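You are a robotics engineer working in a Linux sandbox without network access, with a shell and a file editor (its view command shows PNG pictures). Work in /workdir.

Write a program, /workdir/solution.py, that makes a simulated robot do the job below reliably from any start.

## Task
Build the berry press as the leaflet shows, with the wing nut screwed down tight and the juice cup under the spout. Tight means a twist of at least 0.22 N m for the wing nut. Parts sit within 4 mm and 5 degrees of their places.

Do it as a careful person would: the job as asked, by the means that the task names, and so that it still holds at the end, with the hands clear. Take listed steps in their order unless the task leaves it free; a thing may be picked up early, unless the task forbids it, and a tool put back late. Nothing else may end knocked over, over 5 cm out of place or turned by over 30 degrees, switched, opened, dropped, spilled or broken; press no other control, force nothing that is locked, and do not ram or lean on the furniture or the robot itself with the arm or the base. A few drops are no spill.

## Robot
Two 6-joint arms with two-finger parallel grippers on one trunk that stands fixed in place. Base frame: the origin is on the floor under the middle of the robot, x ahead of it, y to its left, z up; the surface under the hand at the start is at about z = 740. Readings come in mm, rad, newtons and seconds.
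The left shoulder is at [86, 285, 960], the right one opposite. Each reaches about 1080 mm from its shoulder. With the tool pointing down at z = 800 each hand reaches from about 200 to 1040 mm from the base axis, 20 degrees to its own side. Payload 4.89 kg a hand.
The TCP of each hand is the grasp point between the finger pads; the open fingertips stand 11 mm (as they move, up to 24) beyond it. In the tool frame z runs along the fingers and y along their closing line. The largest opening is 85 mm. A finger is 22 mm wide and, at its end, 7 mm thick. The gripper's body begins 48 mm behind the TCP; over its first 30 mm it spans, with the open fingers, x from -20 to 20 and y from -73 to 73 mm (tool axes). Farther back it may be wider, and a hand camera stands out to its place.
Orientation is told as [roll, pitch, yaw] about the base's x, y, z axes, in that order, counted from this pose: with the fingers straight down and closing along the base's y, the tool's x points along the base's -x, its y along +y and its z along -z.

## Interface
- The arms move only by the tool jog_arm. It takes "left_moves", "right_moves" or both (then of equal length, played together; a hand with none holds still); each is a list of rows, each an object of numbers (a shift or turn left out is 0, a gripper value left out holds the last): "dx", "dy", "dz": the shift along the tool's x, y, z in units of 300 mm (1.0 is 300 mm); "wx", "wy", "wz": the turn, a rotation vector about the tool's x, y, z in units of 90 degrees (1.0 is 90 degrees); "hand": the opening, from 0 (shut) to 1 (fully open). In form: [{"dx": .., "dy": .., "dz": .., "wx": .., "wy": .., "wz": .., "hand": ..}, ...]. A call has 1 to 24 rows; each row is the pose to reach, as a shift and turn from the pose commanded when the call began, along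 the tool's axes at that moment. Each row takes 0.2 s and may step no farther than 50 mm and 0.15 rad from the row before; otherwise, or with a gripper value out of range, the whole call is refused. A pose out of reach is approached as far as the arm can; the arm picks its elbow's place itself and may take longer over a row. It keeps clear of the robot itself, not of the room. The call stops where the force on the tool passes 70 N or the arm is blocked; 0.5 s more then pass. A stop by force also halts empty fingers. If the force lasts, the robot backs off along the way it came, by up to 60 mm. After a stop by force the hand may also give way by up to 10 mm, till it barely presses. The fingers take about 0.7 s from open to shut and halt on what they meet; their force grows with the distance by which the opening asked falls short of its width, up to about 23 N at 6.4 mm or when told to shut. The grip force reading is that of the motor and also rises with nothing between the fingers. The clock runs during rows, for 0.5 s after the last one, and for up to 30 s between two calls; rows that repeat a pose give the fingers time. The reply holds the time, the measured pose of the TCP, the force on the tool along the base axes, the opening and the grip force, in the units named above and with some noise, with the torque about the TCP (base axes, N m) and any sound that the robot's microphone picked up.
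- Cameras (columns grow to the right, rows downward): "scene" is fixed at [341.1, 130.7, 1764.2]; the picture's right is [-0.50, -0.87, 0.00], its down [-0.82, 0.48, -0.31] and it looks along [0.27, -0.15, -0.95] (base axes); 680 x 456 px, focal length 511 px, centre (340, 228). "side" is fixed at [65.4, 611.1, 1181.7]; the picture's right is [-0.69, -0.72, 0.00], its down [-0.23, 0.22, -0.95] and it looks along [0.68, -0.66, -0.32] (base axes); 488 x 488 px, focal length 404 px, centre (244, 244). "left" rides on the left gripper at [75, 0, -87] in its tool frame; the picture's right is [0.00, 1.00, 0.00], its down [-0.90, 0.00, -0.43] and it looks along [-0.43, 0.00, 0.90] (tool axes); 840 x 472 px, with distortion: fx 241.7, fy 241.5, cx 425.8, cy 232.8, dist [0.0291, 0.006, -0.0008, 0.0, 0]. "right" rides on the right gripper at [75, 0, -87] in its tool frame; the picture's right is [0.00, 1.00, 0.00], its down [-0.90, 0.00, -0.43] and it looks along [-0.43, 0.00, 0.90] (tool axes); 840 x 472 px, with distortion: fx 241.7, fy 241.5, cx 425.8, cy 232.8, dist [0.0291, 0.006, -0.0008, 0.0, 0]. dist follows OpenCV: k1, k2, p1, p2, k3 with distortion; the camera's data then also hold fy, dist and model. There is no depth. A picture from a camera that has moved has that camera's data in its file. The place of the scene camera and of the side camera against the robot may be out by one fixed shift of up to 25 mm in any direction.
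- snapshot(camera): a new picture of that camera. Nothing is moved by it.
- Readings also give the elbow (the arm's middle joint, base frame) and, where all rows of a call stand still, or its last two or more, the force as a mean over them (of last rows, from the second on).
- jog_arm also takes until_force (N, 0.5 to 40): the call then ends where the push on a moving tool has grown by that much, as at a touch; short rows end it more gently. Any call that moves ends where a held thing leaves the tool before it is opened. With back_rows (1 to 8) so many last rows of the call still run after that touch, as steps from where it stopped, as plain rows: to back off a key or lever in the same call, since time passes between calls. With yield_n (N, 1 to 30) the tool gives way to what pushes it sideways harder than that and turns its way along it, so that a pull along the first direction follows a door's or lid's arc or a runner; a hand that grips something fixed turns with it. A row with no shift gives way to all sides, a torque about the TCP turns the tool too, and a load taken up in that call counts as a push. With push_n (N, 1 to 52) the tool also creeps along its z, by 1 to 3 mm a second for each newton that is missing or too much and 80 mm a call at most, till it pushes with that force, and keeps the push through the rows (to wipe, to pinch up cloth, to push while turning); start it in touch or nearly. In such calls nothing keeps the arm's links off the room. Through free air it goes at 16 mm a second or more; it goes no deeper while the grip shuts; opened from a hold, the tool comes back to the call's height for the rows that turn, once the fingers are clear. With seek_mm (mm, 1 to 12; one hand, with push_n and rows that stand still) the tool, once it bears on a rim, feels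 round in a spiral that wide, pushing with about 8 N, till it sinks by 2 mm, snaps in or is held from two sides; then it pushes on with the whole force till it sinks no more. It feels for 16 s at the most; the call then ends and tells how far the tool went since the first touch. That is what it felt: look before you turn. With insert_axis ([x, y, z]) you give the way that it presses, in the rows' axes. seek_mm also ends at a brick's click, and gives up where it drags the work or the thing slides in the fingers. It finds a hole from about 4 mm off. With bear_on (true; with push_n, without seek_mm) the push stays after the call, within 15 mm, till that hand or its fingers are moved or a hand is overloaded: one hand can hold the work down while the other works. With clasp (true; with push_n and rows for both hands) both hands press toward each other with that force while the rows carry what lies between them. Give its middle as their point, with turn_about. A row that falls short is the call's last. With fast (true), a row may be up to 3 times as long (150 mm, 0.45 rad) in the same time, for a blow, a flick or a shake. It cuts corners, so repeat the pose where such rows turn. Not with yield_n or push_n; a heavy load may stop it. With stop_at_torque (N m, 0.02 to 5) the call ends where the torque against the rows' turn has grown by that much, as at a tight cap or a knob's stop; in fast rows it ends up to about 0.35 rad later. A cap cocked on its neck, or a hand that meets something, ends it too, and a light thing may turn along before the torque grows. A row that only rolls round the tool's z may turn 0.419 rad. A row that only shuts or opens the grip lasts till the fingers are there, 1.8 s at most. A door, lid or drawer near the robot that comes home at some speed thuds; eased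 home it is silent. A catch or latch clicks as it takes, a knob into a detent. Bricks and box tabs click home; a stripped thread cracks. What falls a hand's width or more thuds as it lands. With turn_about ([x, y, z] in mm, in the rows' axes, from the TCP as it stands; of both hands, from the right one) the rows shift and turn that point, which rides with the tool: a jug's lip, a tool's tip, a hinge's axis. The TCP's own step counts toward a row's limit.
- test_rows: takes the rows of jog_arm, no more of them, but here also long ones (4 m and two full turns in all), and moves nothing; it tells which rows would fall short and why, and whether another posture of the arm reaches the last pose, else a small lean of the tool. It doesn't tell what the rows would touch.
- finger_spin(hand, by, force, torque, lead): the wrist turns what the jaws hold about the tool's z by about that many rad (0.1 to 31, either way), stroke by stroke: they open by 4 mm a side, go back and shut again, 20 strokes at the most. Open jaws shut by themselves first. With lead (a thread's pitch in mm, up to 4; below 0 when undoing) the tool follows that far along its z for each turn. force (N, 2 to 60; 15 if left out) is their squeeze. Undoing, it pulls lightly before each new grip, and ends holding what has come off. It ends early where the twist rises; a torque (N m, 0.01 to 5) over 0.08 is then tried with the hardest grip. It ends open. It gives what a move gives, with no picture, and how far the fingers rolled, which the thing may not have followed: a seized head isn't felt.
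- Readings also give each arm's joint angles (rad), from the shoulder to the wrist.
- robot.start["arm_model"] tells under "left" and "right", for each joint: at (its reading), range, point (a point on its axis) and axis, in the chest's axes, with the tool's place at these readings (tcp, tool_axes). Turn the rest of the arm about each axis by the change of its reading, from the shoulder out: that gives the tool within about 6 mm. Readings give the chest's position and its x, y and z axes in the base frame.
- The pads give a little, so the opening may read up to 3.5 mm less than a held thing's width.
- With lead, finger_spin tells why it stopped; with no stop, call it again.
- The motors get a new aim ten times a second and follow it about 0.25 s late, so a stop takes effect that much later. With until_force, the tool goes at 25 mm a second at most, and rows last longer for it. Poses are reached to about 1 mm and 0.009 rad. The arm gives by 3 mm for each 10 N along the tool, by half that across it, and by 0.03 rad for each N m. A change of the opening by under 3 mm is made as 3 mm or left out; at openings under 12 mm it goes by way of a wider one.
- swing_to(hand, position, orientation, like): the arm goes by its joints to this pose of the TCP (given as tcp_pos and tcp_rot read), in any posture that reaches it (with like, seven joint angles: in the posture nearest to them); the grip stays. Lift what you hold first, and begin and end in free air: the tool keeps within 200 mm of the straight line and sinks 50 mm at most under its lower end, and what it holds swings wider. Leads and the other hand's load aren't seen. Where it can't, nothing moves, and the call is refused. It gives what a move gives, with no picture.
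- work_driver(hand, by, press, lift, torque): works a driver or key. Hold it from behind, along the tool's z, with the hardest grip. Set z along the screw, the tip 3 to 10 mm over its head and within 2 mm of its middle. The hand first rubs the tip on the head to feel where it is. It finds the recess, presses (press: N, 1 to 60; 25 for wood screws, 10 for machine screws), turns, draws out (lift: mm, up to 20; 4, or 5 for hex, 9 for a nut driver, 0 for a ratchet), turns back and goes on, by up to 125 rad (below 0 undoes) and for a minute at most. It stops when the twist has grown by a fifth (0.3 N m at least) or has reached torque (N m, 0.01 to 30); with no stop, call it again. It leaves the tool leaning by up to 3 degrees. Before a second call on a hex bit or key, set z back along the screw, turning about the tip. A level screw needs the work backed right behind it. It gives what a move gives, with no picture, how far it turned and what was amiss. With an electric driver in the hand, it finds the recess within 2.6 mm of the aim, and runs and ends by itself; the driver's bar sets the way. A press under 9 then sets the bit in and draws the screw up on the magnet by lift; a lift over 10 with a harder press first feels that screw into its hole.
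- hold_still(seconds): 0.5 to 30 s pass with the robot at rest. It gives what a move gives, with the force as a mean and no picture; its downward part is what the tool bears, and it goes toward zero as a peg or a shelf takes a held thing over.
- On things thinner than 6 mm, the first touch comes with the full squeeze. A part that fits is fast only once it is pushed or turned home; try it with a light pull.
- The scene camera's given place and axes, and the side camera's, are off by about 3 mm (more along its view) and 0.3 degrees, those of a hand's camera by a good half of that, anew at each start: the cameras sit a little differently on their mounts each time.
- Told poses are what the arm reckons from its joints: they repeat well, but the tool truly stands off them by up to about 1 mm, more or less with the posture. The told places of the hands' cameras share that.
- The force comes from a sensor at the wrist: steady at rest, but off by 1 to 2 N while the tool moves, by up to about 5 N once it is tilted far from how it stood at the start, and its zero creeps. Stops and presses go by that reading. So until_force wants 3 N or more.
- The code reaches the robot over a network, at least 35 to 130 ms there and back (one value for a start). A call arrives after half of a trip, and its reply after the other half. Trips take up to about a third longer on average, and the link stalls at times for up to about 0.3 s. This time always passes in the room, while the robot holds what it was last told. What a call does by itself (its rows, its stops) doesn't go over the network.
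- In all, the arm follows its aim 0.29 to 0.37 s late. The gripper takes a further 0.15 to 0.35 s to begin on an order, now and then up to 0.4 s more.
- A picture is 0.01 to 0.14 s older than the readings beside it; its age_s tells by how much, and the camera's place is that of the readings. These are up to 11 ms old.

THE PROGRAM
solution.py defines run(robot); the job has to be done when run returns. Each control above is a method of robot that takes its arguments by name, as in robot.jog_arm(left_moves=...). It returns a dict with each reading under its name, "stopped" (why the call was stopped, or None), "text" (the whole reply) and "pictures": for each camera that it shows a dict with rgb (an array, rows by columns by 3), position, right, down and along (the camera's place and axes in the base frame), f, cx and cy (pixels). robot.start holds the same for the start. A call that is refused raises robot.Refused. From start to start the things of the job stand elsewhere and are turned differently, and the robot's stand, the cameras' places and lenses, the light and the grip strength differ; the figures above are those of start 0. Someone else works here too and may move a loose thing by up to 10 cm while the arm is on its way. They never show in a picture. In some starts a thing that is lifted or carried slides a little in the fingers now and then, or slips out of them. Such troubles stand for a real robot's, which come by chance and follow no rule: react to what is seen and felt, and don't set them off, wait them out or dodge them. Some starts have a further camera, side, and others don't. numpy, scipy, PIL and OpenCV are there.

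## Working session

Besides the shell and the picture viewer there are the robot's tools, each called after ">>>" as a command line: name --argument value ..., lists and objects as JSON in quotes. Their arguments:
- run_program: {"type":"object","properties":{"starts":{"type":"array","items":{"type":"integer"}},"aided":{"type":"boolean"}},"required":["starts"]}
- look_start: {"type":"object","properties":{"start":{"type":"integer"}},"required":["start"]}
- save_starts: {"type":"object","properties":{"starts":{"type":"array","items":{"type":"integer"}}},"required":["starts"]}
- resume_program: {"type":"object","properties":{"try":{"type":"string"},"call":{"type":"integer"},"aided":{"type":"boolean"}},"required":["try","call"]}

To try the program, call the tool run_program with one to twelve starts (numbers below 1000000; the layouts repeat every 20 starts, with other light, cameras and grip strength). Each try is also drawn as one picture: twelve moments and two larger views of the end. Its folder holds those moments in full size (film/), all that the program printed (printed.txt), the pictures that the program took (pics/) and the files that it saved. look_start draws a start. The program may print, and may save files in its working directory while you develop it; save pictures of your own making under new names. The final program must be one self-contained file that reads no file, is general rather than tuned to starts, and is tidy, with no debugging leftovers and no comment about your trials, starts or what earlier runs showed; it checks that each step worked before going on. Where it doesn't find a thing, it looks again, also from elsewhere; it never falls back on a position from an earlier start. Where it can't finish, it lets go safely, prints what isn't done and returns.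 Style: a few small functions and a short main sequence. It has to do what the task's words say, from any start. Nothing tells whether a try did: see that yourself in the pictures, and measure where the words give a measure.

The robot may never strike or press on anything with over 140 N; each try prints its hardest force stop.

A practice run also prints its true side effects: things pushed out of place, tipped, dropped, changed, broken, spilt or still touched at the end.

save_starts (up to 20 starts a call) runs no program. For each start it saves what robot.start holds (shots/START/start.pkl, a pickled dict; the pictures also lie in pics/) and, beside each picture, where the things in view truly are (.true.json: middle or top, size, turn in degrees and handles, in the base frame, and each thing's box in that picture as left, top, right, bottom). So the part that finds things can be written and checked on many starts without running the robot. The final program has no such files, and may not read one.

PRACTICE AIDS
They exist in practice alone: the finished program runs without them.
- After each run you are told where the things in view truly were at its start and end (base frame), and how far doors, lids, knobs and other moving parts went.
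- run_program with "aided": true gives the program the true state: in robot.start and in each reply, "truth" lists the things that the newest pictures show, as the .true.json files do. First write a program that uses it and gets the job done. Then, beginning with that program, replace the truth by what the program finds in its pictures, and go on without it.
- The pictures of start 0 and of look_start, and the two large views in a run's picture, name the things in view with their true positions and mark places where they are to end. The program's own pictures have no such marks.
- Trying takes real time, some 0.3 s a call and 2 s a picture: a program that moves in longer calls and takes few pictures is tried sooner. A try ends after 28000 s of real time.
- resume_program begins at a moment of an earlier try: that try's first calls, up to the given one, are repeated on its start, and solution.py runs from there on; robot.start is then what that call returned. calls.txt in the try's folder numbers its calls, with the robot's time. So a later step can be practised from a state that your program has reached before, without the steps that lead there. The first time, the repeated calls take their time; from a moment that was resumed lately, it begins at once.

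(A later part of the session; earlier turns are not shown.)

```bash
cd /workdir && cat src/a_head.py
```

```text
"""Builds the berry press: board, staves, hoop, spacers, washer, wing nut and cup.

Things are found by fitting their outlines to the edges in the hand cameras' pictures.
Lengths are in mm and angles in rad. A pose is a 4x4 matrix in the base frame; a thing's
origin is the middle of its underside, and the x axis of the press runs along its spout.
"""
from collections import namedtuple
from itertools import combinations, product

import cv2
import numpy as np
from numpy.linalg import inv, norm
from scipy.spatial.transform import Rotation

TABLE, TRAY = 740.0, 752.0
UP = np.array([0.0, 0.0, 1.0])

# rings: (radius, height) of the round edges seen from above; foot: radius of the underside;
# width: what the jaws close on; clear: how far above the underside the fingertips stay.
Kind = namedtuple("Kind", "name radius height rings foot width clear")
BOARD = Kind("pressing board", 49, 34, ((21.2, 34), (6.7, 34), (48.5, 13.8)), 48.8, 44, 18)
HOOP = Kind("hoop", 68, 19, ((67.5, 18.7), (54.9, 18.7)), 67.6, 13, 7)
SPACER = Kind("spacer", 24, 28, ((23.6, 28), (8.9, 28), (6.9, 25.8)), 24.0, 47, 5)
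WASHER = Kind("washer", 19, 10, ((18.5, 9.7), (8.1, 9.7)), 19.2, 37, 1.5)
NUT = Kind("wing nut", 36, 29, ((12.5, 20), (8.0, 20)), 13.0, 25, 3)
CUP = Kind("cup", 28, 42, ((27.1, 42.4), (24.4, 42.4)), 25.5, 53, 14)
KINDS = (BOARD, HOOP, SPACER, WASHER, NUT, CUP)

# The press, with heights above the table.
FLOOR, ROD_TOP, STAVE_TOP, TONGUE = 84, 236, 172, 5
POCKET_RADIUS, CUP_DISTANCE = 55.8, 136.3
STAVE = np.array([22.0, 10.0, 110.0])
SOCKETS = [(x, y) for y in (-67.5, -22.5, 22.5, 67.5) for x in (-75, 0, 75)]
SEAT_HOOP, SEAT_NUT = 156, 212

CLEAR = 1030  # height of the TCP at which the fingers pass over the finished press
LOW = 808  # height at which a carried part passes over the other loose ones
LOWEST = 933  # height of the TCP at which the palm still clears the rod
PITCHES = (0, 0.14, 0.28, 0.42)  # leaning the hand back adds reach
TIGHT = 0.32  # N m
ATTEMPTS = 5


class Trouble(Exception):
    """A step went wrong in a way that another attempt may mend."""


# ---------------------------------------------------------------- geometry

def frame(at=(0, 0, 0), turn=(0, 0, 0)):
    pose = np.eye(4)
    pose[:3, :3], pose[:3, 3] = Rotation.from_rotvec(turn).as_matrix(), at
    return pose


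def upright(at, yaw=0.0):
    return frame(at, yaw * UP)


def apply(pose, points):
    return np.asarray(points, float) @ pose[:3, :3].T + pose[:3, 3]


def shifted(pose, by):
    return frame(by) @ pose


def nudged(pose, step):
    """The pose shifted by step[:3] and turned about its own origin by step[3:]."""
    return frame(pose[:3, 3] + step[:3], step[3:]) @ shifted(pose, -pose[:3, 3])


def yaw_of(pose):
    return np.arctan2(pose[1, 0], pose[0, 0])


def tilt_of(pose):
    """The level rotation vector that takes the vertical into the pose's z axis."""
    axis = np.cross(UP, pose[:3, 2])
    return axis * np.arctan2(norm(axis), pose[2, 2]) / max(norm(axis), 1e-9)


def angle_of(pose):
    return Rotation.from_matrix(pose[:3, :3]).magnitude()


def apart(a, b):
    return norm(a[:2, 3] - b[:2, 3])


def wrap(angle, period=2 * np.pi):
    return (angle + period / 2) % period - period / 2


# ---------------------------------------------------------------- outlines
# An outline is an (n, 2, 3) array of short strokes along a thing's edges. A shape is a
# function that gives the outline seen from an eye, both in the thing's own frame.

def arc(radius, z, count, middle=0.0, half=np.pi):
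    angle = middle + half * (2 * (np.arange(count) + 0.5) / count - 1)[:, None] + [0, 0.01]
    return np.stack([radius * np.cos(angle), radius * np.sin(angle), np.full_like(angle, z)], -1)


def line(a, b, count):
    along = ((np.arange(count) + 1) / (count + 1))[:, None] + [0, 0.01]
    return np.array(a) + along[..., None] * np.subtract(b, a)


def rectangle(x, y, z, x_count, y_count):
    return np.vstack([line((-x, s * y, z), (x, s * y, z), x_count) for s in (-1, 1)]
                     + [line((s * x, -y, z), (s * x, y, z), y_count) for s in (-1, 1)])


def cylinder(radius, low, high):
    return np.vstack([arc(radius, z, 20)[:, 0] for z in (low, high)])


def hoop_pieces(z):
    return [np.vstack([arc(r, z + rise, 3, k * np.pi / 6, 0.42)[:, 0] for r in (54, 69) for rise in (0, HOOP.height)])
            for k in range(12)]


def box(size):
    return np.array(list(product((-0.5, 0.5), (-0.5, 0.5), (0, 1)))) * size


def ring_outline(kind):
    return np.vstack([arc(radius, z, int(14 + radius / 2)) for radius, z in kind.rings])


def top_shape(kind):
    outline = ring_outline(kind)
    return lambda eye: outline


def wing_outline(eye_x):
    ridge = [line((13, y, 18.5), (30, y, 28), 4) for y in (-2.8, 2.8)] + [line((30, y, 28), (36, y, 24), 1) for y in (-2.8, 2.8)]
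    end = 10 if eye_x > 36 else 24
    return np.vstack(ridge + [line((35.7, -3, end), (35.7, 3, end), 2)])


def part_shape(kind):
    def shape(eye):
        parts = [ring_outline(kind)]
        spread = np.hypot(*eye[:2])
        if spread > kind.foot + 0.2 * eye[2]:
            half = 0.75 * np.arccos(kind.foot / spread)
            parts.append(arc(kind.foot, 0.3, 10, np.arctan2(eye[1], eye[0]), half))
        if kind is NUT:
            parts += [wing_outline(-eye[0]) * (-1, 1, 1), wing_outline(eye[0])]
        return np.vstack(parts)
    return shape


def press_shape(eye):
    sector = np.vstack([rectangle(5.1, 11.05, FLOOR, 2, 3) + [POCKET_RADIUS, 0, 0],
                        line((69.6, -18.6, FLOOR), (69.6, 18.6, FLOOR), 5)])
    parts = [apply(upright((0, 0, 0), k * np.pi / 6), sector) for k in range(12)]
    parts += [arc(radius, 75.4, 60, np.pi, np.pi - 0.3) for radius in (91.9, 94.8)]
    parts += [line((100, y, 4.6), (136, y, 4.6), 8) for y in (-34.2, 34.2)]
    return np.vstack(parts + [arc(34.2, 4.6, 24, 0, np.pi / 2) + [136, 0, 0]])


def stave_top():
    return rectangle(10.5, 4.6, STAVE[2] - 0.3, 4, 2)


def stave_shape(eye):
    corners = [(x, y) for x in (-11, 11) for y in (-5, 5) if eye[0] * x > x * x or eye[1] * y > y * y]
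    return np.vstack([stave_top()] + [line((x, y, 80), (x, y, 108), 3) for x, y in corners])


def rack_shape(sockets):
    outline = np.vstack([rectangle(110, 92.4, 0, 30, 30)] + [stave_top() + [x, y, 0] for x, y in sockets])
    return lambda eye: outline


# ---------------------------------------------------------------- pictures

def fingertip(width):
    """How far the fingertips stand beyond the TCP at this opening."""
    return np.sqrt(57.15 ** 2 - (width / 2 - 5.2) ** 2) - 32.4


def sample(image, pixels):
    flat = np.clip(pixels, -9, 2000).astype(np.float32).reshape(-1, pixels.shape[-2], 2)
    values = cv2.remap(image, flat, None, cv2.INTER_LINEAR, borderMode=cv2.BORDER_REPLICATE)
    return values.reshape(pixels.shape[:-1] + image.shape[2:])


def edge_field(image, grain):
    """Two channels: the cosine and sine of twice the edges' direction, faded where they are faint."""
    gx, gy = (cv2.Sobel(image, cv2.CV_32F, *order, scale=1 / 8) for order in ((1, 0), (0, 1)))
    xx, yy, xy = (gx * gx).sum(2), (gy * gy).sum(2), (gx * gy).sum(2)
    return np.dstack([yy - xx, -2 * xy]) / (xx + yy + np.float32(grain ** 2))[..., None]


def doubled(strokes):
    angle = 2 * np.arctan2(*np.moveaxis(strokes[..., 1, :2] - strokes[..., 0, :2], -1, 0)[::-1])
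    return np.stack([np.cos(angle), np.sin(angle)], -1)


class View:
    """A hand camera's picture, with a map of what is hidden in it."""

    def __init__(self, picture, arm):
        self.arm, self.lens, self.tool = arm, picture, arm.pose
        self.image = cv2.GaussianBlur(np.sqrt(picture["rgb"].astype(np.float32) / 255), (0, 0), 0.6)
        self.grain = max(0.015, 2.5 * np.median(norm(np.diff(self.image, axis=0), axis=2)))
        self.field = edge_field(self.image, self.grain)
        axes = np.array([picture["right"], picture["down"], picture["along"]]).T
        self.told = frame(picture["position"], Rotation.from_matrix(axes).as_rotvec())
        self.cover = np.zeros(self.image.shape[:2], np.float32)
        self.cover[:3] = self.cover[375:] = self.cover[:, :3] = self.cover[:, -3:] = 9999
        half, tip = arm.width / 2, fingertip(arm.width)
        finger = [(x, half + y, z - tip) for x in (-12, 12) for y, z in ((-0.5, -1), (8, -1), (15, 22), (15, 40), (-0.5, 40))]
        links = [(x, half + y, z - tip) for x, y, z in ((8, 3, 42), (8, 29, 49), (-11, 0, 38), (40, 75, 70), (40, 0, 70))]
        for corners, side in product((finger, links), (-1, 1)):
            self.hide(apply(arm.pose, np.multiply(corners, (1, side, 1))), 9999)

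    @property
    def camera(self):
        return self.told @ self.arm.mount

    def project(self, points, camera=None):
        local = apply(inv(self.camera if camera is None else camera), points)
        x, y = np.moveaxis(local[..., :2] / np.maximum(local[..., 2:], 1), -1, 0)
        k1, k2, p1, p2, k3 = self.lens["dist"]
        r = x * x + y * y
        gain = 1 + r * (k1 + r * (k2 + r * k3))
        u = x * gain + 2 * p1 * x * y + p2 * (r + 2 * x * x)
        v = y * gain + 2 * p2 * x * y + p1 * (r + 2 * y * y)
        return np.stack([self.lens["f"] * u + self.lens["cx"], self.lens["fy"] * v + self.lens["cy"]], -1)

    def hide(self, corners, below=None):
        """Marks a convex body as hiding what lies lower than it."""
        mask = np.zeros(self.cover.shape, np.uint8)
        hull = cv2.convexHull(np.clip(self.project(corners), -3000, 3000).round().astype(np.int32))
        cv2.fillConvexPoly(mask, hull, 1)
        below = corners[:, 2].min() + 1 if below is None else below
        self.cover = np.maximum(self.cover, cv2.dilate(mask, None) * np.float32(below))

    def sees(self, points):
        return sample(self.cover, self.project(points)) < points[..., 2]

    def outline(self, shape, pose):
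        """The strokes of the shape that are in sight, in its own frame, and their share of all."""
        strokes = shape(apply(inv(pose), self.camera[:3, 3]))
        seen = self.sees(apply(pose, strokes[:, 0]))
        return strokes[seen], seen.mean()

    def contrast(self, strokes):
        """From -1 to 1: how well the picture's edges run along each stroke."""
        pixels = self.project(strokes)
        return (sample(self.field, pixels[..., 0, :]) * doubled(pixels)).sum(-1)

    def colour(self, points):
        return np.median(sample(self.image, self.project(points)), 0) ** 2

    def edges(self, strokes, reach):
        """The strongest edge across each stroke: its pixel, its normal and whether there is one."""
        start, end = np.moveaxis(self.project(strokes), 1, 0)
        normal = (end - start)[:, ::-1] * [-1, 1] / norm(end - start, axis=1)[:, None]
        offsets = np.arange(-reach - 1, reach + 1.1, 0.25)
        profile = sample(self.image, start[:, None] + offsets[:, None] * normal[:, None])
        slope, offsets = norm(profile[:, 6:] - profile[:, :-6], axis=2) / 1.5, offsets[3:-3]
        peak = (slope[:, 1:-1] >= slope[:, :-2]) & (slope[:, 1:-1] > slope[:, 2:])
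        rank = peak * slope[:, 1:-1] * np.exp(-(offsets[1:-1] / reach) ** 2)
        best, rows = rank.argmax(1) + 1, np.arange(len(strokes))
        before, top, after = (slope[rows, best + k] for k in (-1, 0, 1))
        offset = offsets[best] + 0.25 * np.clip((before - after) / (2 * (before - 2 * top + after) - 1e-9), -1, 1)
        return start + offset[:, None] * normal, normal, (rank.max(1) > 0) & (top > 0.7 * self.grain)


class Plan:
    """A view redrawn as seen from straight above, for sliding outlines over an area."""
    STEP, BORDER = 1.4, 106

    def __init__(self, view, middle=None, span=(220, 260)):
        self.view, self.fields = view, {}
        middle = apply(view.tool, (-15, 0, 0)) if middle is None else middle
        self.x, self.y = (m + self.STEP * np.arange(-int(s / self.STEP) - self.BORDER, int(s / self.STEP) + self.BORDER)
                          for m, s in zip(middle, span))

    def field(self, z):
        if z not in self.fields:
            x, y = np.meshgrid(self.x[::4], self.y[::4])
            coarse = self.view.project(np.dstack([x, y, np.full_like(x, z)])).clip(-99, 2000).astype(np.float32)
            pixels = cv2.warpAffine(coarse, np.diag([4.0, 4, 1])[:2], (len(self.x), len(self.y)))
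            field = edge_field(sample(self.view.image, pixels), 1.5 * self.view.grain)
            self.fields[z] = cv2.split(field * (sample(self.view.cover, pixels) < z)[..., None])
        return self.fields[z]

    def search(self, shape, poses, count):
        """The poses, each slid level to where the shape matches best: so many places, best first."""
        b, scores = self.BORDER, []
        eye = self.view.camera[:3, 3] - (self.x.mean(), self.y.mean(), 0)
        for pose in poses:
            strokes = apply(pose, shape(apply(inv(pose), eye)))
            score = np.zeros((len(self.y) - 2 * b, len(self.x) - 2 * b), np.float32)
            directions = doubled((strokes - eye) / (eye[2] - strokes[..., 2:])) / len(strokes)
            for (x, y, z), weights in zip(strokes[:, 0], directions):
                column, row = b + round(x / self.STEP), b + round(y / self.STEP)
                for channel, weight in zip(self.field(2 * round(z / 2)), weights):
                    cv2.scaleAdd(channel[row:row + score.shape[0], column:column + score.shape[1]], weight, score, score)
            scores.append(score)
        best = np.max(scores, 0)
        rows, columns = np.nonzero((best == cv2.dilate(best, np.ones((15, 15)))) & (best > 0.15))
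        peaks = sorted(zip(rows, columns), key=lambda peak: -best[peak])[:count]
        return [shifted(poses[np.argmax([s[r, c] for s in scores])], (self.x[b + c], self.y[b + r], 0)) for r, c in peaks]


# ---------------------------------------------------------------- fitting
# How far a fit may be expected to move a pose: x, y, z and the turns about them.
FLAT = (20, 20, 0, 0, 0, 0.3)
LOOSE = (20, 20, 6, 0.2, 0.2, 0.3)
MOUNT = (2, 2, 2, 0.004, 0.004, 0.004)


def fit(views, shape, pose, spread=FLAT, reaches=(3, 2, 1.5, 1.2), calibrate=False):
    """Draws the shape onto the views' edges; with calibrate, the camera's mount is fitted as well."""
    arm = views[0].arm
    mount, scale = arm.mount, np.r_[spread, np.multiply(MOUNT, calibrate)]
    free = np.flatnonzero(scale)
    state = np.zeros(12)
    for reach in reaches:
        found = []
        for view in views:
            strokes = view.outline(shape, nudged(pose, state[:6]))[0]
            if len(strokes):
                pixels, normals, real = view.edges(apply(nudged(pose, state[:6]), strokes), reach)
                found.append((view, strokes[real, 0], pixels[real], normals[real]))

        def misses(trial):
            now, sits = nudged(pose, trial[:6]), nudged(mount, trial[6:])
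            return np.concatenate([[]] + [((view.project(apply(now, points), view.told @ sits) - pixels) * normals).sum(1)
                                          for view, points, pixels, normals in found])

        for _ in range(3):
            miss = misses(state)
            slopes = np.array([misses(state + 1e-4 * scale * np.eye(12)[k]) - miss for k in free]) / 1e-4
            weighted = slopes / (1 + (miss / (0.3 * reach)) ** 2) / (0.5 * reach) ** 2
            pull = weighted @ miss + state[free] / scale[free]
            state[free] -= scale[free] * np.linalg.solve(weighted @ slopes.T + np.eye(len(free)), pull)
        arm.mount = nudged(mount, state[6:])
    return nudged(pose, state[:6])


def quality(view, shape, pose, least=0.35):
    """The mean contrast along the shape's outline; 0 if too little of it is in sight."""
    strokes, share = view.outline(shape, pose)
    return view.contrast(apply(pose, strokes)).mean() if share >= least else 0.0


def slide(view, shape, pose, span, axes=np.eye(3)[:2]):
    """The pose shifted along two axes, by up to span, to where the outline matches best."""
    strokes = view.outline(shape, pose)[0]
    if not len(strokes):
        return pose
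    shifts = np.array(list(product(np.linspace(-span, span, 17), repeat=2))) @ axes
    scores = view.contrast(apply(pose, strokes) + shifts[:, None, None]).mean(1)
    return shifted(pose, shifts[scores.argmax()])


def spin(view, shape, pose, angles):
    """The pose turned about its z axis by that angle at which the outline matches best."""
    return max((pose @ upright((0, 0, 0), a) for a in angles), key=lambda p: quality(view, shape, p, 0.1))
```

```bash
cd /workdir && cat src/b_find.py src/b_stray.py
```

```text
# ---------------------------------------------------------------- finding things

def best_fit(view, shape, poses, least):
    """The pose at which the shape matches best, or None if none matches well enough."""
    best = max(poses, key=lambda pose: quality(view, shape, pose, 0.15), default=None)
    return best if best is not None and quality(view, shape, best, 0.15) > least else None


def find_press(view):
    rim = np.vstack([arc(radius, z, 50) for radius, z in ((94.8, 75.4), (91.9, 75.4), (70.6, FLOOR))])
    poses = []
    for guess in Plan(view).search(lambda eye: rim, [frame((0, 0, TABLE))], 3):
        guess = spin(view, press_shape, fit([view], lambda eye: rim, guess), np.arange(0, 2 * np.pi, 0.03))
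        poses.append(fit([view], press_shape, guess))
    return best_fit(view, press_shape, poses, 0.5)


def find_rack(view, sockets):
    shape = rack_shape(sockets)
    turns = [upright((0, 0, TRAY), yaw) for yaw in np.arange(-np.pi / 2, np.pi / 2, 0.035)]
    guesses = Plan(view, span=(150, 150)).search(shape, turns, 3)
    return best_fit(view, shape, [fit([view], shape, guess) for guess in guesses], 0.45)


def resting_poses(kind):
    """The ways a part may stand: flat on the table or the tray, or tipped over the tray's edge."""
    poses = [frame((0, 0, TABLE)), frame((0, 0, TRAY))]
    for run, way in product((1.25, 1.9), np.arange(8) * np.pi / 4):
        tilt = np.arcsin((TRAY - TABLE) / (run * max(kind.foot, 18)))
        poses.append(frame((0, 0, TABLE + kind.foot * np.sin(tilt)), tilt * np.array([np.cos(way), np.sin(way), 0])))
    return poses


def settle(views, kind, pose):
    """Fits a loose part, as standing flat unless it is clearly tipped."""
    shape = part_shape(kind)
    if kind is NUT:
        pose = spin(views[-1], shape, pose, np.arange(0, np.pi, 0.08))
    spin_free = (1, 1, 1, 1, 1, kind is NUT)
    tipped = fit(views, shape, pose, np.multiply(LOOSE, spin_free))
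    top = apply(tipped, (0, 0, kind.rings[0][1]))
    sight = top - views[-1].camera[:3, 3]
    options = [(tipped, -0.03 if norm(tilt_of(tipped)) > 4 / kind.radius else -0.15)]
    for z in (TABLE, TRAY):
        at = top + sight * (z + kind.rings[0][1] - top[2]) / sight[2]
        options.append((fit(views, shape, upright((*at[:2], z), yaw_of(tipped)), np.multiply(FLAT, spin_free)), 0))
    return max(options, key=lambda option: option[1] + np.mean([quality(v, shape, option[0]) for v in views]))[0]


def likeness(view, kind, pose):
    """How much the picture at this pose looks like the part, by outline and colour; about 0.85 if it is there."""
    (outer, z), (inner, _) = kind.rings[:2]
    red, green, blue = view.colour(apply(pose, arc((outer + inner) / 2, z, 24)[:, 0]))
    score = quality(view, part_shape(kind), pose)
    if kind is NUT:
        ground = view.colour(apply(pose, arc(24, 0, 24)[:, 0]))[1]
        return score + 0.26 * (green < 0.65 * ground) - 0.3 * (red > 1.3 * green + 0.02)
    if kind is BOARD:  # a spacer looks like its hub, but has no disc of dark wood round it
        disc = view.colour(apply(pose, arc(35, 14, 24)[:, 0]))
        score += 0.16 * (disc[0] / disc[1] > max(1.45, 0.9 * red / green))
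    if kind in (BOARD, SPACER):
        return score - 0.3 * (red < 1.25 * blue or red > 2.2 * green)
    return score - 0.3 * (red > 1.65 * blue)


def find_parts(view):
    """The loose parts in a view, as (kind, pose); of overlapping finds the large or the better one counts."""
    plan, finds, parts = Plan(view), [], []
    for kind in KINDS:
        for guess in plan.search(top_shape(kind), resting_poses(kind), 6 if kind is SPACER else 3):
            pose = settle([view], kind, guess)
            finds.append((likeness(view, kind, pose), kind, pose))
    for score, kind, pose in sorted(finds, key=lambda find: -find[0] - (find[1].radius > 40)):
        if score > 0.7 and all(apart(pose, at) > 0.8 * (kind.foot + other.foot) for other, at in parts):
            parts.append((kind, pose))
    return parts


def find_again(views, kind, pose):
    """Fits a part anew where it was seen before; the last of the views is the new one."""
    guesses = Plan(views[-1], pose[:2, 3], (20, 20)).search(top_shape(kind), resting_poses(kind), 1)
    poses = [settle(views, kind, guess) for guess in [pose] + guesses]
    pose = max(poses, key=lambda p: np.mean([quality(v, part_shape(kind), p) for v in views]) - 0.2 * (apart(p, pose) > 5))
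    if quality(views[-1], part_shape(kind), pose, 0.2) < 0.42:
        raise Trouble(f"the {kind.name} is no longer where it was seen")
    return pose


def see_stave(view, pose, span, least):
    """Fits an upright stave near this pose; None if there is none."""
    pose = fit([view], stave_shape, slide(view, stave_shape, pose, span), (2, 2, 0, 0, 0, 0.03), (2, 1.5, 1.2))
    red, green, _ = view.colour(apply(pose, rectangle(7, 2, STAVE[2], 4, 2)[:, 0]))
    return best_fit(view, stave_shape, [pose], least) if green < red < 2.2 * green else None


def see_held_stave(view, pose):
    """How a stave has slid or swung between the pads, by the edges of its two ends."""
    pads = frame((0, 0, STAVE[2] - 8))
    ends = [line((x, -5, z), (x, 5, z), 3) for x, z in ((-11, 0.2), (-10.8, 109.8), (10.8, 109.8))]
    face = [line((-11, -5, z), (-11, 5, z), 1) for z in (5, 9, 13)]
    strokes = apply(inv(pads), np.vstack(ends + face))
    trials = np.array(list(product(np.arange(-2.5, 2.6, 0.5), [0], range(-14, 7), [0], np.arange(-0.13, 0.131, 0.005), [0])))
    moved = strokes + trials[:, None, None, :3] + np.cross(trials[:, None, None, 3:], strokes)
    contrast = view.contrast(apply(pose @ pads, moved))
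    scores = contrast[:, :9].mean(1) - 0.3 * contrast[:, 9:].max(1).clip(0)
    best = trials[np.argmax(scores - abs(trials) @ (0.03, 0, 0.004, 0, 1, 0) - 0.15 * (trials[:, 2] != 0))]
    foot = apply(inv(pads), np.vstack(ends[:1] + [line((-11, y, 0), (-11, y, 60), 4) for y in (-4.9, 4.9)]))
    guess = pose @ pads @ frame(best[:3], best[3:])
    return fit([view], lambda eye: foot, guess, (0, 0, 0, 0.01, 0.01, 0), (1.5, 1.2)) @ inv(pads)


# ---------------------------------------------------------------- finding a fallen stave
# Here a stave's origin is its middle.

def stave_edges():
    """Strokes along the twelve edges of a stave, the long ones first, and for each the faces that meet there."""
    strokes, faces = [], []
    for signs in sorted(product((-1, 0, 1), repeat=3), key=lambda signs: abs(signs[2])):
        if signs.count(0) == 1:
            along, count = np.equal(signs, 0), 7 if signs[2] == 0 else 1 + (signs[0] == 0)
            strokes.append(line((signs - 1.1 * along) * STAVE / 2, (signs + 1.1 * along) * STAVE / 2, count))
            faces += [signs] * count
    return np.vstack(strokes), np.array(faces)


EDGES, FACES = stave_edges()


def on_silhouette(eye):
    return (eye[..., None, :] * FACES > STAVE / 2).sum(-1) == 1


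def fallen_shape(eye):
    return EDGES[on_silhouette(eye)]


def wooden(view, points):
    red, green, blue = np.moveaxis(sample(view.image, view.project(points)) ** 2, -1, 0)
    return (red > 1.12 * green) & (red < 2.6 * green) & (red > 1.6 * blue)


def fallen_scores(views, poses):
    """How much each pose looks like a stave: edges on both sides and at the ends, and wood within."""
    turns, middles = poses[:, :3, :3].transpose(0, 2, 1), poses[:, None, :3, 3]
    strokes = (EDGES.reshape(-1, 3) @ turns + middles).reshape(len(poses), -1, 2, 3)
    spine = np.linspace(-46, 46, 7)[:, None] * UP @ turns + middles
    sums = np.zeros((3, len(poses)))
    for view in views:
        rim = on_silhouette((turns @ (view.camera[:3, 3] - middles).transpose(0, 2, 1))[..., 0])
        contrast, seen = view.contrast(strokes), view.sees(strokes[:, :, 0])
        both = np.where(rim, contrast * seen, 1)[:, :28].reshape(-1, 4, 7).min(1)
        sides = (seen | ~rim)[:, :28].reshape(-1, 4, 7).all(1) & rim[:, :28].any(1)[:, None]
        bare = view.sees(spine) & ~wooden(view, spine)
        sums += [(contrast * seen * rim).sum(1) + 2 * (both * sides).sum(1), (seen * rim).sum(1) + 2 * sides.sum(1), bare.sum(1)]
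    return (sums[0] - 4 * sums[2]) / (sums[1] + 4 * len(views)) - 0.05 * (TABLE - 2 - strokes[..., 2].min((1, 2))).clip(0)


def bars_in(view, middle):
    """Short wooden bars in a view: for each, the ray to its middle and the normal of its plane of sight."""
    sides = np.vstack([line((-25, y, 0), (25, y, 0), 8) for y in (-0.5, 0.5)])
    poses = [upright((0, 0, TABLE + 90), yaw) @ np.diag([1, width, 1, 1])
             for yaw in np.arange(0, np.pi, 0.1) for width in (8, 10, 12.5, 15, 17.5, 20, 23, 27)]
    bars = Plan(view, middle, (220, 260)).search(lambda eye: sides, poses, 300)
    bars = [bar for bar in bars if wooden(view, apply(bar, [(x, 0, 0) for x in (-15, 0, 15)])).all()][:40]
    rays = np.array([bar[:3, 3] - view.camera[:3, 3] for bar in bars]).reshape(-1, 3)
    normals = np.cross(rays, np.array([bar[:3, 0] for bar in bars]).reshape(-1, 3))
    return [(ray / norm(ray), normal / norm(normal)) for ray, normal in zip(rays, normals)]


def crossings(a, bars_a, b, bars_b):
    """The poses of staves that would show as a bar in both of two views."""
    base = b.camera[:3, 3] - a.camera[:3, 3]
    for (ray, normal), (other_ray, other_normal) in product(bars_a, bars_b):
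        axis = np.cross(normal, other_normal)
        reach = ray * (base @ other_normal) / (ray @ other_normal + 1e-9)
        at = a.camera[:3, 3] + reach
        if norm(axis) > 0.2 and TABLE < at[2] < TABLE + 170 and norm(np.cross(reach - base, other_ray)) < 35:
            axis /= norm(axis)
            pose = frame(at)
            pose[:3, :3] = np.array([normal, np.cross(axis, normal), axis]).T
            yield pose


def climb(views, pose, random):
    """Improves a stave's pose by ever smaller random steps."""
    for size in np.geomspace(1, 0.15, 10):
        steps = size * random.normal(size=(150, 6)) * (2.5, 2.5, 16, 0.07, 0.07, 0.5) * (random.random((150, 6)) < 0.5)
        moves = np.tile(np.eye(4), (len(steps), 1, 1))
        moves[:, :3, :3], moves[:, :3, 3] = Rotation.from_rotvec(steps[:, 3:]).as_matrix(), steps[:, :3]
        pose = pose @ moves[fallen_scores(views, pose @ moves).argmax()]
    return pose


def find_fallen(views, middle):
    """Likely poses of a stave that lies, leans or stands anywhere near this place."""
    bars = [(view, bars_in(view, middle)) for view in views]
    trials = np.array([upright(along * UP, roll) for along in (-30, 0, 30) for roll in (0, 0.5, 1.05, np.pi / 2, -1.05, -0.5)])
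    axes = [pose for a, b in combinations(bars, 2) for pose in crossings(*a, *b)]
    finds = []
    for first in range(0, len(axes), 100):
        poses = (np.array(axes[first:first + 100])[:, None] @ trials).reshape(-1, 4, 4)
        finds += zip(fallen_scores(views, poses), poses)
    starts = []
    for _, pose in sorted(finds, key=lambda find: -find[0])[:2000]:
        if len(starts) < 16 and all(norm((pose - start)[:3, 3]) > 25 or abs(pose[:3, 2] @ start[:3, 2]) < 0.95 for start in starts):
            starts.append(pose)
    random = np.random.default_rng(0)
    return [climb(views, pose, random) for pose in starts]
```

```bash
cd /workdir && cat src/c_arm.py src/z_dev.py
```

```text
# ---------------------------------------------------------------- the arms

class Arm:
    """One arm. Its pose is the TCP's, with z up the wrist and x away from the camera."""
    STRETCH = 811

    def __init__(self, robot, name):
        self.robot, self.name, self.side = robot, name, 1 if name == "left" else -1
        self.base = np.add(robot.start["chest position"], robot.start["arm_model"][name]["point"][0])
        self.mount = np.eye(4)  # the camera's true pose against its told one
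        self.load = np.eye(4)  # the held thing's pose in the hand
        self.origin = None  # the hand's pose where it took that thing; None when it is empty
        self.parted = np.eye(4)  # a thing's pose as it last left the fingers
        self.read(robot.start)

    def read(self, reply):
        turn = Rotation.from_euler("xyz", reply[f"{self.name}_tcp_rot"])
        self.pose = frame(reply[f"{self.name}_tcp_pos"], turn.as_rotvec())
        self.width, self.twist = reply[f"{self.name}_grip_width"], reply[f"{self.name}_ft_torque"][2]

    def look(self):
        return View(self.robot.snapshot(camera=self.name)["pictures"][self.name], self)

    def bearing(self, pose):
        return np.arctan2(pose[1, 3] - self.base[1], pose[0, 3] - self.base[0])

    def stretch(self, pose):
        """The distance from shoulder to wrist at this pose."""
        wrist = apply(pose, (0, 0, 242)) - self.base
        swing = np.arctan2(wrist[1], wrist[0]) + self.side * np.arcsin(134 / norm(wrist[:2]))
        out = np.array([np.cos(swing), np.sin(swing), 0])
        link = np.cross(np.cross(UP, out), pose[:3, 2])
        wrist -= 100 * link / norm(link)
        return np.hypot(wrist @ out, wrist[2])

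    def reaches(self, pose):
        return self.stretch(pose) < self.STRETCH - 5 and abs(yaw_of(pose) - self.bearing(pose)) < 2.1

    def leaned(self, pose):
        """The pose, leaned toward the shoulder about the load's origin as far as the reach asks."""
        axis = np.cross(pose[:3, 3] - self.base, UP)
        for angle in np.arange(0, 0.9, 0.01):
            lean = nudged(pose @ self.load, np.r_[0, 0, 0, angle * axis / norm(axis)]) @ inv(self.load)
            if self.stretch(lean) < self.STRETCH:
                return lean
        raise Trouble(f"the way leads out of the {self.name} arm's reach")

    def jog(self, steps, opening=None, **options):
        """Plays shifts and turns in the hand's frame as rows; tells why it was stopped, if it was."""
        scale = np.array([-300, 300, -300, -np.pi / 2, np.pi / 2, -np.pi / 2])
        grip = {} if opening is None else {"hand": opening / 85}
        rows = [dict(zip(("dx", "dy", "dz", "wx", "wy", "wz"), (step / scale).tolist()), **grip) for step in steps]
        try:
            reply = self.robot.jog_arm(**{f"{self.name}_moves": rows}, **options)
        except self.robot.Refused as refusal:
            raise Trouble(f"a move was refused: {refusal}")
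        self.read(reply)
        if self.origin is not None and (self.width < 5 or "left the tool" in (reply["stopped"] or "")):
            self.parted, self.load, self.origin = self.held, np.eye(4), None
            raise Trouble("the part slipped out of the fingers")
        return reply["stopped"]

    def follow(self, poses, opening=None, **options):
        for first in range(0, len(poses), 20):
            steps = [inv(self.pose) @ pose for pose in poses[first:first + 20]]
            steps = [np.r_[step[:3, 3], Rotation.from_matrix(step[:3, :3]).as_rotvec()] for step in steps]
            stopped = self.jog(steps + steps[-1:], opening, **options)
            if stopped:
                return stopped
        return None

    def coordinates(self, pose):
        """Place, tilt and yaw; the yaw is counted so that it never runs through the wrist's stop."""
        yaw, bearing = yaw_of(frame(turn=-tilt_of(pose)) @ pose), self.bearing(pose)
        return np.r_[pose[:3, 3], tilt_of(pose), bearing + wrap(yaw - bearing)]

    def path(self, goals, pace, ease=0):
        """Poses on the straight ways from goal to goal, at most pace apart, and closer at both ends."""
        knots = np.array([self.coordinates(pose) for pose in [self.pose] + goals])

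        def along(share):
            point = np.array([np.interp(share, range(len(knots)), column) for column in knots.T])
            return self.leaned(frame(point[:3], point[3:6]) @ upright((0, 0, 0), point[6]))

        shares = np.linspace(0, len(goals), 12 * len(goals) + 1)
        poses = [self.pose] + [along(share) for share in shares[1:]]
        hops = [inv(a) @ b for a, b in zip(poses, poses[1:])]
        rows = np.cumsum([0] + [max(norm(hop[:3, 3]) / pace, angle_of(hop) / 0.125, 1e-6) for hop in hops])
        count = int(np.ceil(rows[-1])) + (ease if rows[-1] > 0.3 else 0)
        speed = np.minimum(np.minimum(np.arange(count), np.arange(count)[::-1]) + 0.5, max(ease, 0.5))
        return [along(share) for share in np.interp(np.cumsum(speed) / speed.sum() * rows[-1], rows, shares)]

    def move(self, *goals, opening=None, within=3.0):
        """Moves through free air, gently with a load, and corrects what the load's origin is then off by."""
        poses = self.path(list(goals), 45 if self.origin is None else 26, 2)
        stopped = self.follow(poses, opening)
        for _ in range(3):
            miss = (poses[-1] @ self.load - self.pose @ self.load)[:3, 3]
            if stopped or norm(miss) > 25:
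                raise Trouble(f"the {self.name} arm did not get where it was sent: {stopped}")
            if norm(miss) < within:
                return
            stopped = self.follow([shifted(self.pose, miss)])

    def feel(self, goal, force, pace=5):
        """Moves slowly, and stops at a touch of this force; tells whether it touched."""
        return bool(self.follow(self.path([goal], pace), until_force=force))

    def rise(self, z):
        if z > self.pose[2, 3] + 3:
            self.move(shifted(self.pose, (z - self.pose[2, 3]) * UP))

    def grip(self, opening):
        self.jog([np.zeros(6)], opening)

    def take(self, pose, width):
        """Shuts the jaws on the thing at this pose."""
        self.grip(0)
        if abs(self.width - width) > 4:
            self.grip(min(width + 16, 85))
            raise Trouble(f"the jaws closed to {self.width} mm instead of {width} mm")
        self.load, self.origin = inv(self.pose) @ pose, self.pose

    def release(self, opening):
        self.parted, self.load, self.origin = self.held, np.eye(4), None
        self.grip(opening)

    @property
    def held(self):
        return self.pose @ self.load

    def holding(self, at, yaw, load=None):
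        """The hand's pose, headed along yaw, that has the load stand upright at this place."""
        hand = inv(self.load if load is None else load)
        return upright(at, yaw - yaw_of(hand)) @ hand




# ======== dev wrapper ========
import pickle as _pk, time as _time, traceback as _tb
_N = []; _T = []; _V = []; _S = {'n': 0, 't': 0, 'truth': None, 'depth': 0}
_print = print
def _flush(): open('notes.txt', 'w').write('\n'.join(_N) + '\n')
def note(*a): _N.append('%4d %6.1f ' % (_S['n'], _S['t']) + '  ' * _S['depth'] + ' '.join(map(str, a))); _flush()
def print(*a): note('PRINT', *a); _print('%.0f' % _S['t'], *a)
def _f(x):
    if isinstance(x, np.ndarray) and x.shape == (4, 4):
        return '[%.1f %.1f %.1f y%.3f t%.3f,%.3f]' % (*x[:3, 3], yaw_of(x), *tilt_of(x)[:2])
    if isinstance(x, Kind): return x.name
    if isinstance(x, View): return 'v%d' % x.n
    if isinstance(x, Arm): return x.name
    if isinstance(x, Bench) or callable(x): return ''
    if isinstance(x, (list, tuple)): return '(' + ' '.join(map(_f, x)) + ')'
    if isinstance(x, np.ndarray): return str(x.round(2).tolist()) if x.size < 8 else 'arr'
    if isinstance(x, float): return '%.3f' % x
    return str(x)
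class _Proxy:
    def __init__(s, r): s.r = r; s.start = r.start; s.Refused = r.Refused
    def __getattr__(s, k):
        def call(**kw):
            r = getattr(s.r, k)(**kw); _S['n'] += 1; _S['t'] = r.get('time', _S['t'])
            if r.get('truth'): _S['truth'] = r['truth']
            _T.append({a: b for a, b in r.items() if a != 'pictures'})
            if k != 'snapshot':
                n = 'left' if 'left_moves' in kw else 'right'
                extra = ' / '.join(l[:70] for l in r['text'].split('\n') if l.startswith(('heard', 'stopped', 'row', 'fell')))
                if extra: note('!', n, r[n + '_tcp_pos'], 'F', r[n + '_wrist_force'], 'w', r[n + '_grip_width'], extra)
            return r
        return call
def _trace(owner, name, after=None, enter=False):
    fn = owner[name] if isinstance(owner, dict) else getattr(owner, name)
    def w(*a, **k):
        if enter: note('>', name, *map(_f, a)); _S['depth'] += 1
        try: r = fn(*a, **k)
        finally: _S['depth'] -= enter
        if after: after(r, *a, **k)
        return r
    owner.__setitem__(name, w) if isinstance(owner, dict) else setattr(owner, name, w)
def _true(name, pose):
    ts = [t for t in _S['truth'] or [] if t['name'].startswith(name[:4])]
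    if not ts: return ''
    t = min(ts, key=lambda t: norm(np.array(t['centre'][:2]) - pose[:2, 3]))
    return 'TRUE %s t%s' % (t['centre'], t['tilt'])
def _look(v, arm):
    v.n = _S['n']; _V.append(dict(n=v.n, arm=arm.name, pose=arm.pose, width=arm.width, mount=arm.mount, load=arm.load))
def _best(r, view, shape, poses, least):
    q = max([(quality(view, shape, p, .15), i) for i, p in enumerate(poses)], default=(0, None))
    note('fit', _f(view), shape.__name__[:6], '%.2f' % q[0], 'OK' if r is not None else 'NO', '' if q[1] is None else _f(poses[q[1]]))
_G = globals()
_trace(Arm, 'look', _look)
_trace(_G, 'best_fit', _best)
_trace(_G, 'find_parts', lambda r, v: note('parts', _f(v), *['%s%s %.2f' % (k.name[:4], _f(p), likeness(v, k, p)) for k, p in r]))
_trace(_G, 'find_again', lambda r, vs, k, p: note('again', _f(vs), _f(r), '%.2f' % likeness(vs[-1], k, r), _true(k.name, r)))
_trace(_G, 'survey_press', lambda r, b: note('mounts', _f(b.left.mount), _f(b.right.mount), _f(b.press)))
_trace(_G, 'check_load', lambda r, b, k: note('load', _f(b.arm.load), _f(b.arm.pose @ b.arm.load), _true(k.name, b.arm.pose)))
_trace(Arm, 'take', lambda r, arm, p, w: note('take', _f(arm.pose), 'w', arm.width, 'load', _f(arm.load)))
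_trace(Arm, 'release', lambda r, arm, o: note('release', _f(arm.pose)))
_trace(_G, 'achieve', lambda r, *a: note('=' * 8, r), enter=True)
_run = run
def run(robot):
    t0 = _time.time()
    try: _run(_Proxy(robot))
    except Exception: note(_tb.format_exc()); _print(_tb.format_exc()[-600:])
    finally: _pk.dump(_T, open('trace.pkl', 'wb')); _pk.dump(_V, open('views.pkl', 'wb')); _print('sim', _S['t'], 'real', round(_time.time() - t0))
```

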